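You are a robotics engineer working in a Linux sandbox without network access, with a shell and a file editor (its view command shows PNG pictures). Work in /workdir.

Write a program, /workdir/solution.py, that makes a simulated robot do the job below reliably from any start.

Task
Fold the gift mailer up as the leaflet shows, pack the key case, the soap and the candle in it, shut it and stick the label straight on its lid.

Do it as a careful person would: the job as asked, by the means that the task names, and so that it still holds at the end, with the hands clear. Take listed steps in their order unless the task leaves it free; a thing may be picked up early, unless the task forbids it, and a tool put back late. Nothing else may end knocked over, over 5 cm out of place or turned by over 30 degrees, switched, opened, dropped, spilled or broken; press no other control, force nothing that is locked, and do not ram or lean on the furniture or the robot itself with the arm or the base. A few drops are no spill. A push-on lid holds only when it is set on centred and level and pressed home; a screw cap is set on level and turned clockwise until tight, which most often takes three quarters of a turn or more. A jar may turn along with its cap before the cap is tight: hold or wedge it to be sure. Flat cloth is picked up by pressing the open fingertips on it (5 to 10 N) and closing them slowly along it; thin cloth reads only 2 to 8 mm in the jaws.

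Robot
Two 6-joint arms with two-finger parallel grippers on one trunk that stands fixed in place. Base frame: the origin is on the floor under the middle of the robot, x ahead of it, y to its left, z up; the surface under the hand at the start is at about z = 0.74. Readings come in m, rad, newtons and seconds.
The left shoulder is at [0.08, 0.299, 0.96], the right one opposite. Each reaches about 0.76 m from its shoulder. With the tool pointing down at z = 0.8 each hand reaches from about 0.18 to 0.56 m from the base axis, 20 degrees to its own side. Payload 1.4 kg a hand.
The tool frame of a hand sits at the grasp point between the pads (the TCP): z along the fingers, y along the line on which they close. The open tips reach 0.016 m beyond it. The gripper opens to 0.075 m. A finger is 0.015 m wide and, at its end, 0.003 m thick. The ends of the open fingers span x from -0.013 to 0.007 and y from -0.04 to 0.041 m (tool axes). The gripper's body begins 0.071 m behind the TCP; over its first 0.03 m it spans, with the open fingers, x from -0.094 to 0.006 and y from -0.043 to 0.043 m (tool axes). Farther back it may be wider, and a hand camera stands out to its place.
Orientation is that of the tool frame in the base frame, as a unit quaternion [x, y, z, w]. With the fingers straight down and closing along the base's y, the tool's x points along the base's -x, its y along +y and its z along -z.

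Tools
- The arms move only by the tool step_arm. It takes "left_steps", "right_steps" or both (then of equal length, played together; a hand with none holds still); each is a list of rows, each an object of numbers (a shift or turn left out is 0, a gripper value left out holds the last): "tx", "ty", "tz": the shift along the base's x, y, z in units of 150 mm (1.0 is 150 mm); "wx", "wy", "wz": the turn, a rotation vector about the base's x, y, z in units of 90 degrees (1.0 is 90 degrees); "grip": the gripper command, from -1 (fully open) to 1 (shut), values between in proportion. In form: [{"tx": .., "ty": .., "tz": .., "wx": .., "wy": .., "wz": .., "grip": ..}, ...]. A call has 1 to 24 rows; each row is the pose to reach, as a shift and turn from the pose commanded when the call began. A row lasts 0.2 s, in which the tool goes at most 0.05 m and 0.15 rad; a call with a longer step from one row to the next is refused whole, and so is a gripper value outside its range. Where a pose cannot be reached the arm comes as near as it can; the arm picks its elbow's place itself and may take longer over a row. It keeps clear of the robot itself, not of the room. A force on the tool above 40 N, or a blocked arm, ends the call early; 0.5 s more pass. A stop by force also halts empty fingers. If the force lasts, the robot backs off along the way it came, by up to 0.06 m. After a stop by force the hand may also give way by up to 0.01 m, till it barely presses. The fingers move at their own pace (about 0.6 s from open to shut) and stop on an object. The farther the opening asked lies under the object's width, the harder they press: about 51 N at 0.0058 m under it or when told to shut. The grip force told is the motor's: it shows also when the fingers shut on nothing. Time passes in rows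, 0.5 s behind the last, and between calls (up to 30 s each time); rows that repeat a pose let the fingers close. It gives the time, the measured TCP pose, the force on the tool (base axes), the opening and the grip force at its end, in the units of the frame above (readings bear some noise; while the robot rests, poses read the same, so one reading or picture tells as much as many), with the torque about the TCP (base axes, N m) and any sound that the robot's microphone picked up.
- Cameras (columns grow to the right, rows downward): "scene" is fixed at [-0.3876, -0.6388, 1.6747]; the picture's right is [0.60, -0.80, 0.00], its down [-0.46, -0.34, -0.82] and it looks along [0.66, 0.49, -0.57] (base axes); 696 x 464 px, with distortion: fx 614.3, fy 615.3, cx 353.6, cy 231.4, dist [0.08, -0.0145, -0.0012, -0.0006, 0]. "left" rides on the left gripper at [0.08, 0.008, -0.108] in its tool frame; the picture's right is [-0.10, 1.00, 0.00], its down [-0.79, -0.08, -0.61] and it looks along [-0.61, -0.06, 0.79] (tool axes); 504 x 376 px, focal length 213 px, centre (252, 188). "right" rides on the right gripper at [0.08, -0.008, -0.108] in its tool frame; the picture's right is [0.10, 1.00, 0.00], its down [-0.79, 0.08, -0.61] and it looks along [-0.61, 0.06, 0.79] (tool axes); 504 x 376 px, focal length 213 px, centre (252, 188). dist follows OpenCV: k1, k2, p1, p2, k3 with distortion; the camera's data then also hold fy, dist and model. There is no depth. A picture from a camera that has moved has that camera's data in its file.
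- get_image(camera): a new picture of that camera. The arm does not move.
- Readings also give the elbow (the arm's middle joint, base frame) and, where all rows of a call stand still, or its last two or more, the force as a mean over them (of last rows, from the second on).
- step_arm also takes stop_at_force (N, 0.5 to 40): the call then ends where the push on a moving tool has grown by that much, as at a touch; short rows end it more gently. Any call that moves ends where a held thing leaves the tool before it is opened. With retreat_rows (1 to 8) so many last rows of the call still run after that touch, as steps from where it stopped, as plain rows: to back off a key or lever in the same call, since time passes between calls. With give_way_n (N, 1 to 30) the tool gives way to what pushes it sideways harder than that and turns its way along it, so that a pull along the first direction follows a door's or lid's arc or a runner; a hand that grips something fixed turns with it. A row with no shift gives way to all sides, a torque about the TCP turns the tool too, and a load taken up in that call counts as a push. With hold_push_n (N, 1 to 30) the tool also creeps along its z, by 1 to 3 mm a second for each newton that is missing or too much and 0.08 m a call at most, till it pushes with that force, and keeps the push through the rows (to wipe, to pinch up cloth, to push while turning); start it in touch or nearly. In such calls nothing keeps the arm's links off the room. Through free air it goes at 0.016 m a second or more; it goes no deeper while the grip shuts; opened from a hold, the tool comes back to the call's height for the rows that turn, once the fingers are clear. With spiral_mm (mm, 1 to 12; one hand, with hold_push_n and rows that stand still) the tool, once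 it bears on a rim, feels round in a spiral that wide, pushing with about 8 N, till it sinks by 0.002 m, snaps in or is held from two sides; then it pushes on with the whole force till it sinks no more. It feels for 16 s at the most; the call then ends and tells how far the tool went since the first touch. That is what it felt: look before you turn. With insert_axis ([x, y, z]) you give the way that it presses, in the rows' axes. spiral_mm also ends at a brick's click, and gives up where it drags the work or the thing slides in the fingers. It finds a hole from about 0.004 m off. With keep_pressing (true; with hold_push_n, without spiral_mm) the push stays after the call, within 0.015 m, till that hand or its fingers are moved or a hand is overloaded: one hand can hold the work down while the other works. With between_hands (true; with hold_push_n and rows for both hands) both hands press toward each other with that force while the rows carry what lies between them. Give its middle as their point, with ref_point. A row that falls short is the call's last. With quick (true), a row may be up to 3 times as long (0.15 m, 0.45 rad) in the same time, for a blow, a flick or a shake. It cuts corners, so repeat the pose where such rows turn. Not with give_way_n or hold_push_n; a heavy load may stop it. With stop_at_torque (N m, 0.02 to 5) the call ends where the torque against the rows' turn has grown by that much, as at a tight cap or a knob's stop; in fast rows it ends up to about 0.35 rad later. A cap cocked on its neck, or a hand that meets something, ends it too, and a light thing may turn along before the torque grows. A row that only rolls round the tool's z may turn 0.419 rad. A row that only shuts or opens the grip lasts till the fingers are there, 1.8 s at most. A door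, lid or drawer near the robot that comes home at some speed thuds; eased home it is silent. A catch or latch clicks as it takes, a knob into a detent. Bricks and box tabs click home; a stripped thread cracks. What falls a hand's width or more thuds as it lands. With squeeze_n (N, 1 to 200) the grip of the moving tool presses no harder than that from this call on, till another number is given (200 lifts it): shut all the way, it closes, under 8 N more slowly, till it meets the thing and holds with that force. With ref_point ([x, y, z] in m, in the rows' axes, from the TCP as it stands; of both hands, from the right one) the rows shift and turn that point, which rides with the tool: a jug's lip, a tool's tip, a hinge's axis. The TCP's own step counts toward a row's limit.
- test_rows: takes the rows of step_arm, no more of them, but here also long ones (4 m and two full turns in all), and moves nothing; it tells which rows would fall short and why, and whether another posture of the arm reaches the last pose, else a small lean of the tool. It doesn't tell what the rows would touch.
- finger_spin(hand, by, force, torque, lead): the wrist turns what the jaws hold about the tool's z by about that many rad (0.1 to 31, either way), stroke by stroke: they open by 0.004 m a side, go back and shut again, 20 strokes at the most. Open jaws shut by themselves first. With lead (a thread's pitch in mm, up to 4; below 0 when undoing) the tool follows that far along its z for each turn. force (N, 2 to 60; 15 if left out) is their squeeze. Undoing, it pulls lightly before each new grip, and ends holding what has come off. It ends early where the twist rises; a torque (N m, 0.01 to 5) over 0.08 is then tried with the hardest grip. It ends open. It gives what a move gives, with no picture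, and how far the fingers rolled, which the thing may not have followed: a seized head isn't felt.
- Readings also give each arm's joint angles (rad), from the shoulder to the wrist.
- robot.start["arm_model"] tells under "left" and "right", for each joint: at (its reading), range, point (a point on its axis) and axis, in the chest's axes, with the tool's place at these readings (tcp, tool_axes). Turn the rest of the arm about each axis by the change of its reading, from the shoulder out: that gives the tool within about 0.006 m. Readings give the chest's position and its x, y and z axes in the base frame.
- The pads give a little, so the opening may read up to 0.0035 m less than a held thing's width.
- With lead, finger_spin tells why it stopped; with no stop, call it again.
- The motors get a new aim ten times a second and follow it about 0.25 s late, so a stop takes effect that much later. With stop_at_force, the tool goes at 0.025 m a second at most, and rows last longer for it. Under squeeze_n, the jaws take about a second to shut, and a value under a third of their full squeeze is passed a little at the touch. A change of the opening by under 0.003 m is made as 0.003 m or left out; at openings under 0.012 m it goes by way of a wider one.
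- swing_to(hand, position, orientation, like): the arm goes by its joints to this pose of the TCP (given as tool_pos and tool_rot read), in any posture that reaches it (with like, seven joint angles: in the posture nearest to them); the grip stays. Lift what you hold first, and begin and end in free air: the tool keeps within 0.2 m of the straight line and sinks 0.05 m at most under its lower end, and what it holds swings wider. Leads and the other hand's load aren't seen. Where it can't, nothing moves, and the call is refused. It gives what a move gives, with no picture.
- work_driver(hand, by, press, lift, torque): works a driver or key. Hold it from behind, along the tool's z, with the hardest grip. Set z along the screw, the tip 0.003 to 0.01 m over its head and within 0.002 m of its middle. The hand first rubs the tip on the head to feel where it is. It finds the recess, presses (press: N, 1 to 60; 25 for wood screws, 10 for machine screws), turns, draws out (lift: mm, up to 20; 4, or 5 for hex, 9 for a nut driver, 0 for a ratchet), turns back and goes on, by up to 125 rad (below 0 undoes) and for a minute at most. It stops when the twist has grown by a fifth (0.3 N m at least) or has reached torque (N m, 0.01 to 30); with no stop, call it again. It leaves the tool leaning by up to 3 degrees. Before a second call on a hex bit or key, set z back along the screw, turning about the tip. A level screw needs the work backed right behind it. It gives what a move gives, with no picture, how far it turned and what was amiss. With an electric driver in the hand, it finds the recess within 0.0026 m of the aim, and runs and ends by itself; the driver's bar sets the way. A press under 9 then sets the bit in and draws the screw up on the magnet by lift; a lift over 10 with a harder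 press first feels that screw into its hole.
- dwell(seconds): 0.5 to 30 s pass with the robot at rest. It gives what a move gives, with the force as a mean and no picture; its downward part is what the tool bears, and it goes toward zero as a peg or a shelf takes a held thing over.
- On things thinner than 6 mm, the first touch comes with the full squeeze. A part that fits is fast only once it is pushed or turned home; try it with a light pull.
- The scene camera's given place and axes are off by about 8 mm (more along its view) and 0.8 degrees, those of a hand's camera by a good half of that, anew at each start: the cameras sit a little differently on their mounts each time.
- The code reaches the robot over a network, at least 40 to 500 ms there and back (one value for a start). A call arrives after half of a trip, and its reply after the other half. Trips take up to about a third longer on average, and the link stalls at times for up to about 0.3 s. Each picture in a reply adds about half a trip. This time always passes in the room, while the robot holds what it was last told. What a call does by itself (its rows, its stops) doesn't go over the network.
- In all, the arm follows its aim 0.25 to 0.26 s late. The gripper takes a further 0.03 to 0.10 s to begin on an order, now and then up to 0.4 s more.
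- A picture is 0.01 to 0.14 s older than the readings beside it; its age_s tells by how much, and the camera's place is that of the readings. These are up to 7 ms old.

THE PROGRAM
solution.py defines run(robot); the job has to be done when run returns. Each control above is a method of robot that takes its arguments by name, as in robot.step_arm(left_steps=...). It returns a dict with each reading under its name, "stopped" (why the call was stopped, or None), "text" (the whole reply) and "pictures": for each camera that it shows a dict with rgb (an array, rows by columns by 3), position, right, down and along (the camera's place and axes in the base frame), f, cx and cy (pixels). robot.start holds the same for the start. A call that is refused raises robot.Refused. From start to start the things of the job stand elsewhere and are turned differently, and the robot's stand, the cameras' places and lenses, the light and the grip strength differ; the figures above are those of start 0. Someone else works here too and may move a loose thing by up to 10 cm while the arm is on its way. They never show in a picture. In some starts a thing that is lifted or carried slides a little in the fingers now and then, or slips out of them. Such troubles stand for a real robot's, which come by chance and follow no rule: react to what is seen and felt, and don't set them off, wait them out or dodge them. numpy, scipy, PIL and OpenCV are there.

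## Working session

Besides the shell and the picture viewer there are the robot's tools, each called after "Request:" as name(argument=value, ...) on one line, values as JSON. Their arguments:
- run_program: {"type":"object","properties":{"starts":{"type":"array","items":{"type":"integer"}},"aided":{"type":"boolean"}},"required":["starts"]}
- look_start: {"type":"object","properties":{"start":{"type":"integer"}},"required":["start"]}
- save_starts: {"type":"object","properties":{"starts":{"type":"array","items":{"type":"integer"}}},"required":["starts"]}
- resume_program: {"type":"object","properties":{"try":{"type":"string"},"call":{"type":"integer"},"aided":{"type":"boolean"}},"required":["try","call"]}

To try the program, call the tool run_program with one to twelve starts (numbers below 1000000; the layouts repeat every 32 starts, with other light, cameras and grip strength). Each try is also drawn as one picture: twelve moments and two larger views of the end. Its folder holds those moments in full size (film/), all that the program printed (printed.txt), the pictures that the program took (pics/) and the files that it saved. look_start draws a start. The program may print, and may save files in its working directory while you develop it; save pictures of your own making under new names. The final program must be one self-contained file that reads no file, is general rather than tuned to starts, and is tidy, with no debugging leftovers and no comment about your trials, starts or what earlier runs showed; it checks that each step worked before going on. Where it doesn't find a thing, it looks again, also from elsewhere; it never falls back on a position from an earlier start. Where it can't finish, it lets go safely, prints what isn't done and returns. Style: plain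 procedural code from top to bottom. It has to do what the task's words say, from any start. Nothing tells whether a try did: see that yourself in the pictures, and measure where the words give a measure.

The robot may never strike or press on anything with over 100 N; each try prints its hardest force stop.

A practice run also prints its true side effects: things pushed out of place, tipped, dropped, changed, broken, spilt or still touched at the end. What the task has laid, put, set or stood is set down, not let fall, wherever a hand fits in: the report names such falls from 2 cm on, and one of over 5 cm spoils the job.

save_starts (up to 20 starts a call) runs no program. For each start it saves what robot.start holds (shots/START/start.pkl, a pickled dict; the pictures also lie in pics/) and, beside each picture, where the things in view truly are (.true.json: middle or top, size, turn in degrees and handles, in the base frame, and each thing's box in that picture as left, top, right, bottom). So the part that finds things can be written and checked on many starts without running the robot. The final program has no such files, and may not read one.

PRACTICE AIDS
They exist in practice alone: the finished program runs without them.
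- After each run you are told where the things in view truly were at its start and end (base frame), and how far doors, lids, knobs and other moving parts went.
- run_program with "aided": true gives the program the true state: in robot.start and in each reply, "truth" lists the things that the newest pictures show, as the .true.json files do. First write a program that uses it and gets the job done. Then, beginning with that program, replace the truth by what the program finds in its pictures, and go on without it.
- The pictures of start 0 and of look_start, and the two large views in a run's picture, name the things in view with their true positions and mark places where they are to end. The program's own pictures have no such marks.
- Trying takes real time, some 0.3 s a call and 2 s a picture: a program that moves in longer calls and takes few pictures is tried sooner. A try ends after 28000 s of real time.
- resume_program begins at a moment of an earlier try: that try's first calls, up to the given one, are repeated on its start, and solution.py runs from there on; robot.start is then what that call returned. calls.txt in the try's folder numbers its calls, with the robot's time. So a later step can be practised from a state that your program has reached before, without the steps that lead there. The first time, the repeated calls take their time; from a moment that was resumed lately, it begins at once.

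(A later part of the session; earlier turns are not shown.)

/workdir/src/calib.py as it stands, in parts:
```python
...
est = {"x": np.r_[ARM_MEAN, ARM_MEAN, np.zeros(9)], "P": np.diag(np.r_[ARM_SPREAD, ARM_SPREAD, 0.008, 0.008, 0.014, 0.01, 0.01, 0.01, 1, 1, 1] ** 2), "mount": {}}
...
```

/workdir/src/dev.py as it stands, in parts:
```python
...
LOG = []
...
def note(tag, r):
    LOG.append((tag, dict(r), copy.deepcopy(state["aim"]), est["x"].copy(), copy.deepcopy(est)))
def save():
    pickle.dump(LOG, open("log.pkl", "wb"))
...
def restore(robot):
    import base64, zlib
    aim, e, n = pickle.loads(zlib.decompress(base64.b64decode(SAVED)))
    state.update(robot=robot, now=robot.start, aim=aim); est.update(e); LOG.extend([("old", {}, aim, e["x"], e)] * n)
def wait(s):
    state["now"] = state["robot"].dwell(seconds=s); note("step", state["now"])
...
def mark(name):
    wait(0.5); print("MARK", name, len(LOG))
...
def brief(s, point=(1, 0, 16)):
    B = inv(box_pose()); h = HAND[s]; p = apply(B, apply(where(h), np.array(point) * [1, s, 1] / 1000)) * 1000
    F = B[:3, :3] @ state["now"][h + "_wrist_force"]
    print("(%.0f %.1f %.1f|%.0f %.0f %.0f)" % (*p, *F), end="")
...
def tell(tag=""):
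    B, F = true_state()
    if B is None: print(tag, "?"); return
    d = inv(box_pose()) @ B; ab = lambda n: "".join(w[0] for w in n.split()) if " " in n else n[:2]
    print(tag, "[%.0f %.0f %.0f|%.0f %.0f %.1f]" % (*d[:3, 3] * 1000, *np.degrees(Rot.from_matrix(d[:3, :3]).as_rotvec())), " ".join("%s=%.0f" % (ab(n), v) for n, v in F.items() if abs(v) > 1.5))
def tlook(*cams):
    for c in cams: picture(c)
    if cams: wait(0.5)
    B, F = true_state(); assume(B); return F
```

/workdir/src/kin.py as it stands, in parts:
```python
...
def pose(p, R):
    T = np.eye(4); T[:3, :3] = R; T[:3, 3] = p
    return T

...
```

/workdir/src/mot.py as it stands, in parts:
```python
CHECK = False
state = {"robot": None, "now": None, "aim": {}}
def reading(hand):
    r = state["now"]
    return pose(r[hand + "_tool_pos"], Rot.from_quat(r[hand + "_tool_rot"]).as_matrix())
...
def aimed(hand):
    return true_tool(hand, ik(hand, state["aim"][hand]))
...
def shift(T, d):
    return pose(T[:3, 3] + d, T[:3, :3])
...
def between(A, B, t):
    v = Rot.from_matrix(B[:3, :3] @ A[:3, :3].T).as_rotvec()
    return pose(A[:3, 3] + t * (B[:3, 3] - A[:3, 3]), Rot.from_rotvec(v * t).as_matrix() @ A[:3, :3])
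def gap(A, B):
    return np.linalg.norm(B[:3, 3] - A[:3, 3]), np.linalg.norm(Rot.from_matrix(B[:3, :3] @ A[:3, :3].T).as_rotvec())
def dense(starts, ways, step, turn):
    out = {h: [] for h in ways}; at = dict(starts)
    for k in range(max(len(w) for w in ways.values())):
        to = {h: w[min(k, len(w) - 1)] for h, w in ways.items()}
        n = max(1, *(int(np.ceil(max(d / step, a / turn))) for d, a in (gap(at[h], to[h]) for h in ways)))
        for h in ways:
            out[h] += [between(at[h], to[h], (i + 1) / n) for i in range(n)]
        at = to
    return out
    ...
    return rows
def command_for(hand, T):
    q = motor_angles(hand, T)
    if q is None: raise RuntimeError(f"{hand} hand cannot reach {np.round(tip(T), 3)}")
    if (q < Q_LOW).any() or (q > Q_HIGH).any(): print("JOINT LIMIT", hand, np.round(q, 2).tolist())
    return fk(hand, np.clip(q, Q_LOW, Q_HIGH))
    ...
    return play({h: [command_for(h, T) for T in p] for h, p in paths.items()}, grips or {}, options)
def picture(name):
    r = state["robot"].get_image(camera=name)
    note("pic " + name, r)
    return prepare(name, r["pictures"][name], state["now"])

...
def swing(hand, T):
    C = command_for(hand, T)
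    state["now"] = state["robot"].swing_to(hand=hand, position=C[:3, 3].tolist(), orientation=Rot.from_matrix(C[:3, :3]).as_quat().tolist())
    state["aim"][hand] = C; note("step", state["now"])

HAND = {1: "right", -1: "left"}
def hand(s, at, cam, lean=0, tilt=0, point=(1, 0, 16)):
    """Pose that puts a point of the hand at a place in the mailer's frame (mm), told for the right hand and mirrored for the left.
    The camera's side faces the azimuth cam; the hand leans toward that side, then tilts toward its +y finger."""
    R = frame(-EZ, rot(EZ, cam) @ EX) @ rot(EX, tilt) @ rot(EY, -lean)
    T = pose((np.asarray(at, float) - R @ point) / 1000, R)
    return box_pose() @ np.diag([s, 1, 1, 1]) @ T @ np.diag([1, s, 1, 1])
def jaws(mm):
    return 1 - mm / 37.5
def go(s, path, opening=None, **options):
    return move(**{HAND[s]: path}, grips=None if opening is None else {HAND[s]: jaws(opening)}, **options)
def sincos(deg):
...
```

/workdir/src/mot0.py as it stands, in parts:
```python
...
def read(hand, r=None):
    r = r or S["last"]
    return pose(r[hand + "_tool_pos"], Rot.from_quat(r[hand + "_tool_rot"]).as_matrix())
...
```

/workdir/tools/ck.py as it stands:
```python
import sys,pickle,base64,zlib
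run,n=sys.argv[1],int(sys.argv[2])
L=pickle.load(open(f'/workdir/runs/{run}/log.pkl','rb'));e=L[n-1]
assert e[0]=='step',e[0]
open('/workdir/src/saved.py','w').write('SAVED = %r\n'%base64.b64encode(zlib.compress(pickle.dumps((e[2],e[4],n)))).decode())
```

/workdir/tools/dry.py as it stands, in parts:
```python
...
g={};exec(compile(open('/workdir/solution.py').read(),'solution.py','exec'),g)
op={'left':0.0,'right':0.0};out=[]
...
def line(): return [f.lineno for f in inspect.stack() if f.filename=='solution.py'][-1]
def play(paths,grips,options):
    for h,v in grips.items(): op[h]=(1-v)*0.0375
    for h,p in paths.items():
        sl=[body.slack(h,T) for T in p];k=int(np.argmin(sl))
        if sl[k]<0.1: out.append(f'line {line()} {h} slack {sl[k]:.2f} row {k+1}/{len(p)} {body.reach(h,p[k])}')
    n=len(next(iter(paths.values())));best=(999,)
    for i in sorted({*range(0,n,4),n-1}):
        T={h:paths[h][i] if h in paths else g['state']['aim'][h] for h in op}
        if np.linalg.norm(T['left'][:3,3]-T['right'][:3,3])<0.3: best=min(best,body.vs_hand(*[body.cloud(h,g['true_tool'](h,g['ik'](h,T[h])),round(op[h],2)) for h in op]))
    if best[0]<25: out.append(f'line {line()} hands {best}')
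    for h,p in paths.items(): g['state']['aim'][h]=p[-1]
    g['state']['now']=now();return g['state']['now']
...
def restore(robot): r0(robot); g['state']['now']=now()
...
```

```bash
cd /workdir
python3 - <<'E'
import re
s=open('/workdir/src/mot.py').read()
a=s.index('def dense(');b=s.index('def command_for')
s=s[:a]+'''def dense(ways, step, turn):
    """Rows of (pose, opening) for each hand, in step with each other, through the given waypoints."""
    at = {h: (aimed(h), state["opening"][h]) for h in ways}; out = {h: [] for h in ways}
    for k in range(max(len(w) for w in ways.values())):
        to = {h: w[min(k, len(w) - 1)] for h, w in ways.items()}
        to = {h: w if isinstance(w, tuple) else (w, at[h][1]) for h, w in to.items()}
        n = max(1, *(int(np.ceil(max(d / step, a / turn))) for d, a in (gap(at[h][0], to[h][0]) for h in ways)))
        for h in ways:
            out[h] += [(between(at[h][0], to[h][0], t), at[h][1] + t * (to[h][1] - at[h][1])) for t in np.arange(1, n + 1) / n]
        at = to
    return out
def rows_to(hand, path):
    A = state["aim"][hand]; rows = []
    for B, opening in path:
        t = (B[:3, 3] - A[:3, 3]) / 0.15; w = Rot.from_matrix(B[:3, :3] @ A[:3, :3].T).as_rotvec() / (np.pi / 2)
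        rows.append(dict(zip(["tx", "ty", "tz", "wx", "wy", "wz", "grip"], map(float, [*t, *w, np.clip(1 - opening / 37.5, -1, 1)]))))
    return rows
'''+s[b:]
a=s.index('def play(');b=s.index('def picture')
s=s[:a]+'''def play(paths, options):
    aim = state["aim"]
    for i in range(0, len(next(iter(paths.values()))), 24):
        rows = {h + "_steps": rows_to(h, p[i:i + 24]) for h, p in paths.items()}
        if CHECK:
            t = state["robot"].test_rows(**rows); note("test", t)
            if "fall short" in t["text"]: print("SHORT", len(LOG), t["text"][:260].replace("\\n", " "))
        r = state["now"] = state["robot"].step_arm(**rows, **options)
        for h, p in paths.items():
            aim[h], state["opening"][h] = p[i:i + 24][-1]
            if r["stopped"]: aim[h] = reading(h)
        if r["stopped"]: print("STOPPED", len(LOG) + 1, r["stopped"])
        if "sound" in r["text"] or "click" in r["text"]: print("SOUND", len(LOG) + 1, [l for l in r["text"].split("\\n") if "sound" in l or "click" in l])
        note("step", r)
        if r["stopped"]: break
    return r
def move(left=None, right=None, step=0.04, turn=0.13, **options):
    ways = {h: w if isinstance(w, list) else [w] for h, w in (("left", left), ("right", right)) if w is not None}
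    return play({h: [(command_for(h, T), o) for T, o in p] for h, p in dense(ways, step, turn).items()}, options)
'''+s[b:]
s=s.replace('''    return move(**{HAND[s]: path}, grips=None if opening is None else {HAND[s]: jaws(opening)}, **options)''','''    if opening is not None: state["opening"][HAND[s]] = opening
    return move(**{HAND[s]: path}, **options)''')
s=s.replace('"aim": {}}','"aim": {}, "opening": {"left": 75, "right": 75}}')
open('/workdir/src/mot.py','w').write(s)
d=open('/workdir/src/dev.py').read()
d=d.replace('''    LOG.append((tag''','''    est["opening"] = dict(state["opening"]); LOG.append((tag''').replace('''est.update(e); LOG''','''est.update(e); state["opening"] = dict(e.get("opening", {"left": 0, "right": 0})); LOG''')
open('/workdir/src/dev.py','w').write(d)
t=open('/workdir/tools/dry.py').read()
t=t.replace('''def play(paths,grips,options):
    for h,v in grips.items(): op[h]=(1-v)*0.0375
''','''def play(paths,options):
    for h,p in paths.items(): op[h]=p[-1][1]/1000; g['state']['opening'][h]=p[-1][1]
    paths={h:[k[0] for k in p] for h,p in paths.items()}
''')
open('/workdir/tools/dry.py','w').write(t)
E
tail -3 runs/033_start9/calls.txt; python3 tools/ck.py 033_start9 157
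cat > src/p2.py <<'E'
def sw(s):
    n = HAND[s]; t = {k["name"][12:]: k for k in state["now"].get("truth", [])}
    print("<%s>" % " ".join(str(t.get(k, {}).get("now")) for k in (n + " outer wall", n + " wall top", n + " inner wall", n + " front ear", n + " back ear", "front wall", "back wall")), end=" ")
def away(s): return hand(s, (230, -20, 200), -90, 10, -10)
def run(robot):
  try:
    restore(robot); s = -1; h = HAND[s]
    go(s, hand(s, (200, -20, 130), 180, -40, 0)); swing(h, away(s)); tlook("scene")
    S = lambda x, z, tilt, lean=30, o=0: (hand(s, (x, 5, z), -90, lean, -tilt, (1, o / 2, 16)), o)
    H = aimed(HAND[-s]); up = lambda z: shift(H, [0, 0, z / 1000])
    move(**{h: [S(265, 80, 45, 20), S(260, 18, 50, 20)], HAND[-s]: up(40)}); go(s, S(212, 15, 50, 20), step=0.02); tell()
    move(**{h: [S(203, 48, 50, 20), S(180, 75, 50)], HAND[-s]: [up(10), up(-1)]}, step=0.012); picture("left"); picture("right"); sw(s)
    go(s, [S(150, 92, 50), S(160, 60, 50, 30, 55)], step=0.012); sw(s); print()
    for x in (140, 120, 105, 91):
        go(s, S(x, 50, 50, 35, 60), step=0.01); sw(s); brief(s, (1, 30, 16))
    picture("left"); picture("right"); print()
    for tilt in (35, 20, 5):
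        go(s, S(91, 48, tilt, 40, 60), step=0.01); sw(s); brief(s, (1, 30, 16))
    picture("left"); picture("right"); mark("over")
    for o in (45, 30, 18):
        go(s, S(91, 42, 0, 40, o), step=0.005); sw(s); print(state["now"][h + "_opening"], end=" ")
    picture("left"); picture("right")
    go(s, S(85, 42, 0, 40, 0), step=0.002); sw(s); print(state["now"][h + "_opening"], state["now"][h + "_grip_force"]); wait(3); sw(s)
    picture("left"); picture("right")
    go(s, aimed(h), 40); sw(s); go(s, aimed(h) @ pose([0, 0, -0.07], np.eye(3))); sw(s); picture("left"); mark("closed")
    go(-s, H, 50); sw(s); go(-s, H @ pose([0, 0, -0.07], np.eye(3))); sw(s); picture("right"); picture("scene"); wait(5); sw(s)
  finally: save()
E
tools/b.sh kin.py calib.py box.py mot.py dev.py saved.py p2.py; python3 tools/dry.py
```

```text
156 294.6 s dwell
157 325.3 s dwell
158 325.5 s get_image
built
dry done
```

```bash
cd /workdir; ls; wc -l src/*.py tools/*; cat src/p2.py
```

```text
__pycache__
pics
runs
shots
solution.py
src
start0
tmp
tools
   27 src/box.py
  172 src/calib.py
   94 src/dev.py
   68 src/kin.py
  122 src/mot.py
  102 src/mot0.py
   32 src/p1.py
   27 src/p2.py
   15 src/p3.py
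    1 src/saved.py
   86 src/vis0.py
    3 tools/b.sh
  117 tools/body.py
   22 tools/calib1.py
   35 tools/calib2.py
   37 tools/calib3.py
    5 tools/ck.py
   32 tools/common.py
   43 tools/dry.py
   18 tools/layouts.py
    3 tools/m.sh
   16 tools/mont.py
   15 tools/pics.py
   17 tools/stiff.py
   13 tools/tr.py
 1122 total
def sw(s):
    n = HAND[s]; t = {k["name"][12:]: k for k in state["now"].get("truth", [])}
    print("<%s>" % " ".join(str(t.get(k, {}).get("now")) for k in (n + " outer wall", n + " wall top", n + " inner wall", n + " front ear", n + " back ear", "front wall", "back wall")), end=" ")
def away(s): return hand(s, (230, -20, 200), -90, 10, -10)
def run(robot):
  try:
    restore(robot); s = -1; h = HAND[s]
    go(s, hand(s, (200, -20, 130), 180, -40, 0)); swing(h, away(s)); tlook("scene")
    S = lambda x, z, tilt, lean=30, o=0: (hand(s, (x, 5, z), -90, lean, -tilt, (1, o / 2, 16)), o)
    H = aimed(HAND[-s]); up = lambda z: shift(H, [0, 0, z / 1000])
    move(**{h: [S(265, 80, 45, 20), S(260, 18, 50, 20)], HAND[-s]: up(40)}); go(s, S(212, 15, 50, 20), step=0.02); tell()
    move(**{h: [S(203, 48, 50, 20), S(180, 75, 50)], HAND[-s]: [up(10), up(-1)]}, step=0.012); picture("left"); picture("right"); sw(s)
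    go(s, [S(150, 92, 50), S(160, 60, 50, 30, 55)], step=0.012); sw(s); print()
    for x in (140, 120, 105, 91):
        go(s, S(x, 50, 50, 35, 60), step=0.01); sw(s); brief(s, (1, 30, 16))
    picture("left"); picture("right"); print()
    for tilt in (35, 20, 5):
        go(s, S(91, 48, tilt, 40, 60), step=0.01); sw(s); brief(s, (1, 30, 16))
    picture("left"); picture("right"); mark("over")
    for o in (45, 30, 18):
        go(s, S(91, 42, 0, 40, o), step=0.005); sw(s); print(state["now"][h + "_opening"], end=" ")
    picture("left"); picture("right")
    go(s, S(85, 42, 0, 40, 0), step=0.002); sw(s); print(state["now"][h + "_opening"], state["now"][h + "_grip_force"]); wait(3); sw(s)
    picture("left"); picture("right")
    go(s, aimed(h), 40); sw(s); go(s, aimed(h) @ pose([0, 0, -0.07], np.eye(3))); sw(s); picture("left"); mark("closed")
    go(-s, H, 50); sw(s); go(-s, H @ pose([0, 0, -0.07], np.eye(3))); sw(s); picture("right"); picture("scene"); wait(5); sw(s)
  finally: save()
```

```bash
cd /workdir; cat src/mot.py src/dev.py src/box.py
```

```text
CHECK = False
state = {"robot": None, "now": None, "aim": {}, "opening": {"left": 75, "right": 75}}
def reading(hand):
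    r = state["now"]
    return pose(r[hand + "_tool_pos"], Rot.from_quat(r[hand + "_tool_rot"]).as_matrix())
def where(hand):
    return true_tool(hand, ik(hand, reading(hand)))
def aimed(hand):
    return true_tool(hand, ik(hand, state["aim"][hand]))
def tip(T):
    return apply(T, TIP)
def shift(T, d):
    return pose(T[:3, 3] + d, T[:3, :3])
def tool(at, toward, lean, heading, point=TIP):
    R = rot([np.sin(np.radians(toward)), -np.cos(np.radians(toward)), 0], lean) @ rot(EZ, heading) @ frame(-EZ, -EX)
    return pose(np.asarray(at) - R @ point, R)
def begin(robot):
    state["robot"] = robot; state["now"] = robot.start
    for h in SIDE:
        state["aim"][h] = reading(h)
        est["mount"][h] = inv(reading(h)) @ given_camera(robot.start["pictures"][h])
def between(A, B, t):
    v = Rot.from_matrix(B[:3, :3] @ A[:3, :3].T).as_rotvec()
    return pose(A[:3, 3] + t * (B[:3, 3] - A[:3, 3]), Rot.from_rotvec(v * t).as_matrix() @ A[:3, :3])
def gap(A, B):
    return np.linalg.norm(B[:3, 3] - A[:3, 3]), np.linalg.norm(Rot.from_matrix(B[:3, :3] @ A[:3, :3].T).as_rotvec())
def dense(ways, step, turn):
    """Rows of (pose, opening) for each hand, in step with each other, through the given waypoints."""
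    at = {h: (aimed(h), state["opening"][h]) for h in ways}; out = {h: [] for h in ways}
    for k in range(max(len(w) for w in ways.values())):
        to = {h: w[min(k, len(w) - 1)] for h, w in ways.items()}
        to = {h: w if isinstance(w, tuple) else (w, at[h][1]) for h, w in to.items()}
        n = max(1, *(int(np.ceil(max(d / step, a / turn))) for d, a in (gap(at[h][0], to[h][0]) for h in ways)))
        for h in ways:
            out[h] += [(between(at[h][0], to[h][0], t), at[h][1] + t * (to[h][1] - at[h][1])) for t in np.arange(1, n + 1) / n]
        at = to
    return out
def rows_to(hand, path):
    A = state["aim"][hand]; rows = []
    for B, opening in path:
        t = (B[:3, 3] - A[:3, 3]) / 0.15; w = Rot.from_matrix(B[:3, :3] @ A[:3, :3].T).as_rotvec() / (np.pi / 2)
        rows.append(dict(zip(["tx", "ty", "tz", "wx", "wy", "wz", "grip"], map(float, [*t, *w, np.clip(1 - opening / 37.5, -1, 1)]))))
    return rows
def command_for(hand, T):
    q = motor_angles(hand, T)
    if q is None: raise RuntimeError(f"{hand} hand cannot reach {np.round(tip(T), 3)}")
    if (q < Q_LOW).any() or (q > Q_HIGH).any(): print("JOINT LIMIT", hand, np.round(q, 2).tolist())
    return fk(hand, np.clip(q, Q_LOW, Q_HIGH))
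def play(paths, options):
    aim = state["aim"]
    for i in range(0, len(next(iter(paths.values()))), 24):
        rows = {h + "_steps": rows_to(h, p[i:i + 24]) for h, p in paths.items()}
        if CHECK:
            t = state["robot"].test_rows(**rows); note("test", t)
            if "fall short" in t["text"]: print("SHORT", len(LOG), t["text"][:260].replace("\n", " "))
        r = state["now"] = state["robot"].step_arm(**rows, **options)
        for h, p in paths.items():
            aim[h], state["opening"][h] = p[i:i + 24][-1]
            if r["stopped"]: aim[h] = reading(h)
        if r["stopped"]: print("STOPPED", len(LOG) + 1, r["stopped"])
        if "sound" in r["text"] or "click" in r["text"]: print("SOUND", len(LOG) + 1, [l for l in r["text"].split("\n") if "sound" in l or "click" in l])
        note("step", r)
        if r["stopped"]: break
    return r
def move(left=None, right=None, step=0.04, turn=0.13, **options):
    ways = {h: w if isinstance(w, list) else [w] for h, w in (("left", left), ("right", right)) if w is not None}
    return play({h: [(command_for(h, T), o) for T, o in p] for h, p in dense(ways, step, turn).items()}, options)
def picture(name):
    r = state["robot"].get_image(camera=name)
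    note("pic " + name, r)
    return prepare(name, r["pictures"][name], state["now"])

def on_box(x, y, z):
    return apply(box_pose(), np.array([x, y, z]) / 1000)
def box_yaw():
    return np.degrees(est["x"][PART["box"]][2])
def facing(at, push, back, side, flip, point=None):
    """Hand pose whose jaw line points along the azimuth push (mailer frame), leaning back from it and sideways."""
    n = rot(EZ, push + box_yaw()) @ EX; e = np.cross(EZ, n)
    R = rot(e, -back) @ rot(n, side) @ frame(-EZ, e * flip)
    if point is None:
        point = np.array([0.006 if R[2, 0] < 0 else -0.005, 0.002 * np.sign(R[:, 1] @ n), 0.016])
    return pose(np.asarray(at) - R @ point, R)
def swing(hand, T):
    C = command_for(hand, T)
    state["now"] = state["robot"].swing_to(hand=hand, position=C[:3, 3].tolist(), orientation=Rot.from_matrix(C[:3, :3]).as_quat().tolist())
    state["aim"][hand] = C; note("step", state["now"])

HAND = {1: "right", -1: "left"}
def hand(s, at, cam, lean=0, tilt=0, point=(1, 0, 16)):
    """Pose that puts a point of the hand at a place in the mailer's frame (mm), told for the right hand and mirrored for the left.
    The camera's side faces the azimuth cam; the hand leans toward that side, then tilts toward its +y finger."""
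    R = frame(-EZ, rot(EZ, cam) @ EX) @ rot(EX, tilt) @ rot(EY, -lean)
    T = pose((np.asarray(at, float) - R @ point) / 1000, R)
    return box_pose() @ np.diag([s, 1, 1, 1]) @ T @ np.diag([1, s, 1, 1])
def jaws(mm):
    return 1 - mm / 37.5
def go(s, path, opening=None, **options):
    if opening is not None: state["opening"][HAND[s]] = opening
    return move(**{HAND[s]: path}, **options)
def sincos(deg):
    return np.sin(np.radians(deg)), np.cos(np.radians(deg))
def about(point, axis, deg):
    R = rot(axis, deg); p = np.asarray(point, float)
    return pose(p - R @ p, R)
def place(x, y, yaw):
    return pose([x, y, TABLE], rot(EZ, yaw))
def assume(B):
    est["x"][PART["box"]] = [B[0, 3], B[1, 3], np.arctan2(B[1, 0], B[0, 0])]
def settle(s, T, times=2):
    """Correct the command until the hand stands at T in spite of the joints' friction."""
    for _ in range(times):
        miss = T[:3, 3] - where(HAND[s])[:3, 3]
        if np.linalg.norm(miss) < 0.0012: break
        go(s, shift(aimed(HAND[s]), 0.9 * miss))
def feel_down(s, depth, force=4):
    """Lower the hand in small steps until something bears it; True if it did."""
    h = HAND[s]
    for _ in range(int(depth / 0.003) + 1):
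        go(s, shift(aimed(h), [0, 0, -0.003]))
        if tip(where(h))[2] - tip(aimed(h))[2] > 0.002 and state["now"][h + "_wrist_force"][2] > force: return True
    return False
import pickle, copy
LOG = []
np.set_printoptions(precision=1, suppress=True, linewidth=200)
def note(tag, r):
    est["opening"] = dict(state["opening"]); LOG.append((tag, dict(r), copy.deepcopy(state["aim"]), est["x"].copy(), copy.deepcopy(est)))
def save():
    pickle.dump(LOG, open("log.pkl", "wb"))
def show(h, tag=""):
    B = inv(box_pose()); r = state["now"]
    print(f"{tag} #{len(LOG)} {h[0]} tip={apply(B, tip(where(h)))*1000} aim={apply(B, tip(aimed(h)))*1000} F={np.array(r[h+'_wrist_force'])@B[:3,:3].T} o={r[h+'_opening']}")
def truth(*cams):
    out = {}
    for c in cams:
        p = picture(c)
        for t in LOG[-1][1].get("truth", []): out[t["name"]] = t
    m = out.get("gift mailer", {})
    ab = lambda n: "".join(w[0] for w in n.split()[2:])
    print("   truth", m.get("centre"), m.get("yaw"), m.get("tilt"), {ab(n): t["now"] for n, t in sorted(out.items()) if "now" in t and abs(t["now"]) > 0.4})
    return p
def W(x, y, z):
    return apply(box_pose(), np.array([x, y, z]) / 1000)
def restore(robot):
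    import base64, zlib
    aim, e, n = pickle.loads(zlib.decompress(base64.b64decode(SAVED)))
    state.update(robot=robot, now=robot.start, aim=aim); est.update(e); state["opening"] = dict(e.get("opening", {"left": 0, "right": 0})); LOG.extend([("old", {}, aim, e["x"], e)] * n)
def wait(s):
    state["now"] = state["robot"].dwell(seconds=s); note("step", state["now"])
def first_look():
    park = {h: tool([0.22, 0.45 * s, 0.98], 0, 0, 20 * s) for h, s in SIDE.items()}
    pics = {h: [prepare(h, state["now"]["pictures"][h], state["now"])] for h in SIDE}
    move(**park); p = picture("scene")
    b, share = match_blank([p], np.array([0.42, 0.03]), 0.25, np.arange(0, 360, 4))
    i = PART["box"]; est["x"][i] = b; est["P"][i, i] = np.array([0.02, 0.02, 0.04]) ** 2
    views = [p]
    for h, s in SIDE.items():
        c = np.array([min(b[0], 0.42), b[1], 0])
        for d, toward, lean, heading in [((0, 0.06, 0.89), -30, 15, -30), ((-0.02, 0.05, 0.82), -90, 35, 20), ((0, 0.03, 0.83), -40, 25, -100)]:
            move(**{h: tool(c + np.array(d) * [1, s, 1], toward * s, lean, heading * s)})
            pics[h].append(picture(h))
        move(**{h: park[h]})
        print(fit_mount(h, pics[h]), end=" ")
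        views += pics[h][1:]
    for p in views: print(np.round(fit_flat(p) or 0, 1), end="")
    print(est["x"][i] * [1000, 1000, 57.3])
def mark(name):
    wait(0.5); print("MARK", name, len(LOG))
def spot(h, point, tag=""):
    B = inv(box_pose()); r = state["now"]
    print(f"{tag} {h[0]} pt={apply(B, apply(where(h), point))*1000} aim={apply(B, apply(aimed(h), point))*1000} F={np.array(r[h+'_wrist_force'])@B[:3,:3].T}", end=" ")
def at(s, point=(1, 0, 16), tag=""):
    spot(HAND[s], np.array(point) * [1, s, 1] / 1000, tag)
def ang(*names):
    t = {k["name"][12:]: k for k in state["now"].get("truth", [])}
    print("<" + " ".join(str(t.get(n, {}).get("now")) for n in names) + ">", end=" ")
def brief(s, point=(1, 0, 16)):
    B = inv(box_pose()); h = HAND[s]; p = apply(B, apply(where(h), np.array(point) * [1, s, 1] / 1000)) * 1000
    F = B[:3, :3] @ state["now"][h + "_wrist_force"]
    print("(%.0f %.1f %.1f|%.0f %.0f %.0f)" % (*p, *F), end="")
def flap(s):
    n = HAND[s]; t = {k["name"][12:]: k for k in state["now"].get("truth", [])}
    a = [t.get(n + k, {}).get("now", np.nan) for k in (" outer wall", " wall top", " inner wall")]
    print("<%.1f %.1f %.1f z=%.1f>" % (*a, np.sin(np.radians(np.cumsum(a))) @ [69, 6.8, 67.4]), end=" ")
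def base():
    t = {k["name"]: k for k in state["now"].get("truth", [])}; m = t.get("gift mailer", {})
    ab = lambda n: "".join(w[0] for w in n.split()[2:])
    print("[", m.get("centre"), m.get("yaw"), m.get("tilt"), " ".join("%s=%.0f" % (ab(n), k["now"]) for n, k in sorted(t.items()) if "now" in k and abs(k["now"]) > 1.5), "]")
def part(n):
    t = {k["name"][12:]: k for k in state["now"].get("truth", [])}
    print(n, t.get(n, {}).get("centre"))
TN = {"base": "", "front": " front wall", "back": " back wall", "lid": " lid", "tuck": " tuck flap"}
TC = {"base": (0, 0), "front": (0, -86), "back": (0, 86), "lid": (0, 170.3), "tuck": (0, 251)}
for _n, _s in (("left", -1), ("right", 1)):
    for _a, _b, _c in (("back ear", "back ear", (107.6, 84.6)), ("front ear", "front ear", (107.6, -84.6)), ("inner", "inner wall", (197.85, 0)), ("wing", "lid wing", (102.2, 170)), ("outer", "outer wall", (122.9, 0)), ("top", "wall top", (160.9, 0))):
        TN[_n + " " + _a] = f" {_n} {_b}"; TC[_n + " " + _a] = (_c[0] * _s, _c[1])
def true_state(things=None):
    t = {k["name"]: k for k in (things or state["now"].get("truth", []))}; F = est.setdefault("tf", {}); seen = []
    for n in TN:
        k = t.get("gift mailer" + TN[n])
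        if k and "now" in k: F[n] = k["now"]
        if k and (n == "base" or PANELS[n][0] in seen): seen.append(n)
    if len(seen) < 3: return None, F
    P = panel_poses(F)
    A = np.array([apply(P[n], [TC[n][0] / 1000, TC[n][1] / 1000, 0.0013]) for n in seen]); B = np.array([t["gift mailer" + TN[n]]["centre"] for n in seen])
    R = Rot.align_vectors(B - B.mean(0), A - A.mean(0))[0].as_matrix()
    return est.get("D", np.eye(4)) @ pose(B.mean(0) - R @ A.mean(0), R), F
def tell(tag=""):
    B, F = true_state()
    if B is None: print(tag, "?"); return
    d = inv(box_pose()) @ B; ab = lambda n: "".join(w[0] for w in n.split()) if " " in n else n[:2]
    print(tag, "[%.0f %.0f %.0f|%.0f %.0f %.1f]" % (*d[:3, 3] * 1000, *np.degrees(Rot.from_matrix(d[:3, :3]).as_rotvec())), " ".join("%s=%.0f" % (ab(n), v) for n, v in F.items() if abs(v) > 1.5))
def tlook(*cams):
    for c in cams: picture(c)
    if cams: wait(0.5)
    B, F = true_state(); assume(B); return F

# Panels of the blank in the mailer's frame (mm; x to its right, y toward the lid): parent, crease, outline.
PANELS = {"base": (None, None, [(88.2, -51.5), (88.2, 51.5), (-88.2, 51.5), (-88.2, -51.5)]),
          "front": ("base", (0, -51.5), [(85, -120.4), (85, -51.5), (-85, -51.5), (-85, -120.4)]),
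          "back": ("base", (0, 51.5), [(85, 51.5), (85, 120.4), (-85, 120.4), (-85, 51.5)]),
          "lid": ("back", (0, 120.4), [(77.5, 120.4), (77.5, 220), (-77.5, 220), (-77.5, 120.4)]),
          "tuck": ("lid", (0, 220), [(72.2, 220), (72.2, 263.4), (67.6, 275.7), (55.3, 283.2), (-55.3, 283.2), (-67.6, 275.7), (-72.2, 263.4), (-72.2, 220)])}
for side, s in (("left", -1), ("right", 1)):
    for name, parent, crease, outline in (
            ("front ear", "front", 85, [(85, -118.6), (107.6, -116.9), (132.2, -102.5), (132.2, -58), (130, -53), (85, -53)]),
            ("back ear", "back", 85, [(85, 53), (130, 53), (132.2, 58), (132.2, 102.5), (107.6, 116.9), (85, 118.6)]),
            ("outer", "base", 88.2, [(88.2, -52.3), (157.3, -52.3), (157.3, 52.3), (88.2, 52.3)]),
            ("top", side + " outer", 157.3, [(157.3, -48.8), (164.1, -48.8), (164.1, 48.8), (157.3, 48.8)]),
            ("inner", side + " top", 164.1, [(164.1, -48.6), (231.5, -45.7), (231.5, 45.7), (164.1, 48.6)]),
            ("wing", "lid", 77.5, [(77.5, 123.2), (91.6, 126.6), (106.2, 133.8), (122.3, 147.7), (136.8, 166.5), (136.8, 192.7), (77.5, 213.8)])):
        PANELS[side + " " + name] = (parent, (crease * s, 0), [(x * s, y) for x, y in outline[::s]])
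CREASE_Z = 0.0014
def panel_poses(folds):
    """Where each panel's flat coordinates lie in the mailer's frame when the creases are bent by these angles."""
    out = {}
    for name, (parent, crease, _) in PANELS.items():
        out[name] = np.eye(4)
        if parent:
            p = np.array([crease[0] / 1000, crease[1] / 1000, CREASE_Z])
            R = rot(np.cross([*crease, 0], EZ), folds.get(name, 0))
            out[name] = out[parent] @ pose(p - R @ p, R)
    return out
```

Request:
resume_program(try="033_start9", call=157, aided=true)

```text
start 9: the program ran to its end; ended at 372 s after 40 calls; force stops 2, the hardest at 40 N; side effects: gift box left inner is still touched; picture: runs/034_start9/film.png
truly, at the start (base frame, m): gift mailer middle [0.353, 0.012, 0.741], turned -91.0 degrees; key case middle [0.653, 0.314, 0.748], turned 112.0 degrees; gift mailer inside top [0.357, 0.012, 0.743], turned -91.0 degrees; soap middle [0.425, 0.365, 0.748], turned 13.0 degrees; candle middle [0.485, 0.252, 0.749], turned -59.0 degrees; label middle [0.29, -0.354, 0.815], turned -105.0 degrees; label feeder middle [0.327, -0.364, 0.777], turned -105.0 degrees; gift mailer left inner wall middle [0.359, 0.21, 0.741], turned to -0.0 degrees (shut 90.0, open 0.0); gift mailer left wall top middle [0.358, 0.173, 0.741], turned to -0.0 degrees (shut 90.0, open 0.0); gift mailer left outer wall middle [0.357, 0.135, 0.741], turned to -0.0 degrees (shut 90.0, open 0.0); gift mailer left front ear middle [0.272, 0.122, 0.741], turned to -0.0 degrees (shut 90.0, open 0.0); gift mailer left back ear middle [0.441, 0.118, 0.741], turned to 0.0 degrees (shut 90.0, open 0.0); gift mailer front wall middle [0.268, 0.014, 0.741], turned to 0.0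 degrees (shut 90.0, open 0.0); gift mailer left lid wing middle [0.526, 0.11, 0.741], turned to 0.0 degrees (shut 90.0, open 0.0); gift mailer back wall middle [0.44, 0.01, 0.741], turned to -0.0 degrees (shut 90.0, open 0.0); gift mailer right inner wall middle [0.348, -0.186, 0.741], turned to -0.0 degrees (shut 90.0, open 0.0)
truly, at the end (base frame, m): gift mailer middle [0.396, -0.012, 0.743], turned -82.0 degrees; key case middle [0.653, 0.314, 0.748], turned 112.0 degrees; gift mailer inside top [0.4, -0.011, 0.745], turned -82.0 degrees; soap middle [0.425, 0.365, 0.748], turned 13.0 degrees; candle middle [0.491, 0.251, 0.749], turned -55.0 degrees; label middle [0.29, -0.354, 0.815], turned -105.0 degrees; gift mailer left inner wall middle [0.382, 0.106, 0.846], turned to 2.1 degrees (shut 90.0, open 0.0); gift mailer left wall top middle [0.381, 0.105, 0.81], turned to 21.1 degrees (shut 90.0, open 0.0); gift mailer front wall middle [0.325, -0.022, 0.773], turned to 53.3 degrees (shut 90.0, open 0.0); gift mailer left outer wall middle [0.382, 0.09, 0.775], turned to 65.4 degrees (shut 90.0, open 0.0); gift mailer left front ear middle [0.333, 0.063, 0.785], turned to 95.7 degrees (shut 90.0, open 0.0); gift mailer right front ear middle [0.342, -0.128, 0.773], turned to 1.0 degrees (shut 90.0, open 0.0); gift mailer left back ear middle [0.455, 0.106, 0.764], turned to 0.2 degrees (shut 90.0, open 0.0); gift mailer right outer wall middle [0.413, -0.133, 0.743], turned to -0.0 degrees (shut 90.0, open 0.0); gift mailer left lid wing middle [0.519, 0.11, 0.82], turned to 0.3 degrees (shut 90.0, open 0.0); gift mailer back wall middle [0.472, 0.0, 0.765], turned to 44.0 degrees (shut 90.0, open 0.0)
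truly, parts that move: gift mailer left inner wall turns from 90 (shut) to 0 (open) degrees: -0 at the start, -0.3 to 10.7 on the way, 2.1 at the end; gift mailer left wall top turns from 90 (shut) to 0 (open) degrees: -0 at the start, -0.3 to 41.9 on the way, 21.1 at the end; gift mailer left outer wall turns from 90 (shut) to 0 (open) degrees: -0 at the start, -0.1 to 91.2 on the way, 65.4 at the end; gift mailer left front ear turns from 90 (shut) to 0 (open) degrees: -0 at the start, -0 to 162.6 on the way, 95.7 at the end; gift mailer left back ear turns from 90 (shut) to 0 (open) degrees: 0 at the start, 0 to 0.3 on the way, 0.2 at the end; gift mailer front wall turns from 90 (shut) to 0 (open) degrees: 0 at the start, 0 to 90 on the way, 53.3 at the end; gift mailer left lid wing turns from 90 (shut) to 0 (open) degrees: 0 at the start, 0 to 0.4 on the way, 0.3 at the end; gift mailer back wall turns from 90 (shut) to 0 (open) degrees: -0 at the start, -0 to 45.9 on the way, 44 at the end
 [15 -8 18|-14 -3 -1.9] lfe=96 lo=3 fr=76 ba=46
<30.3 15.4 8.9 95.5 0.2 90.0 None> <43.7 9.3 3.8 95.5 0.2 89.6 None> 
<48.3 9.9 4.3 95.5 0.2 89.7 None> (-141 4.0 50.3|-2 -1 2)<61.6 6.0 1.3 95.5 0.2 89.4 None> (-123 6.2 49.2|-4 -2 3)STOPPED 170 stopped in row 2 (left hand): the force on the tool passed its limit at 40 N (the readings are from after the stop); the commanded pose is now the measured one
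<63.9 5.9 1.2 95.5 0.2 89.4 None> (-121 7.4 49.3|0 -1 1)STOPPED 171 stopped in row 3 (left hand): the force on the tool passed its limit at 40 N (the readings are from after the stop); the commanded pose is now the measured one
<68.4 5.7 1.0 95.5 0.2 89.4 None> (-117 8.4 49.0|1 -2 1)
<90.5 5.4 0.8 95.5 0.2 89.5 None> (-95 8.9 47.7|-4 1 -1)<90.5 7.0 1.4 95.5 0.2 89.6 None> (-95 7.2 49.4|-2 1 -2)<90.8 20.5 6.0 105.7 0.2 89.5 None> (-98 8.2 49.7|-5 -2 2)MARK over 179
<90.9 28.7 5.1 110.1 0.2 89.4 None> 0.0439 <90.9 28.5 5.9 108.2 0.2 89.4 None> 0.029 <90.9 27.4 7.1 107.3 0.2 89.4 None> 0.0175 <91.0 33.9 10.7 110.6 0.2 89.5 44.9> 0.0 44.4
<91.0 34.2 10.4 110.6 0.2 89.5 44.9> <91.2 41.9 1.9 121.5 0.2 89.4 None> <90.8 32.4 5.1 106.0 None 89.3 44.5> MARK closed 192
<65.4 21.2 2.2 95.7 0.2 53.4 44.0> <65.4 21.1 2.1 95.7 0.2 53.4 44.0> <65.4 21.1 2.1 95.7 0.2 53.3 44.0>
```

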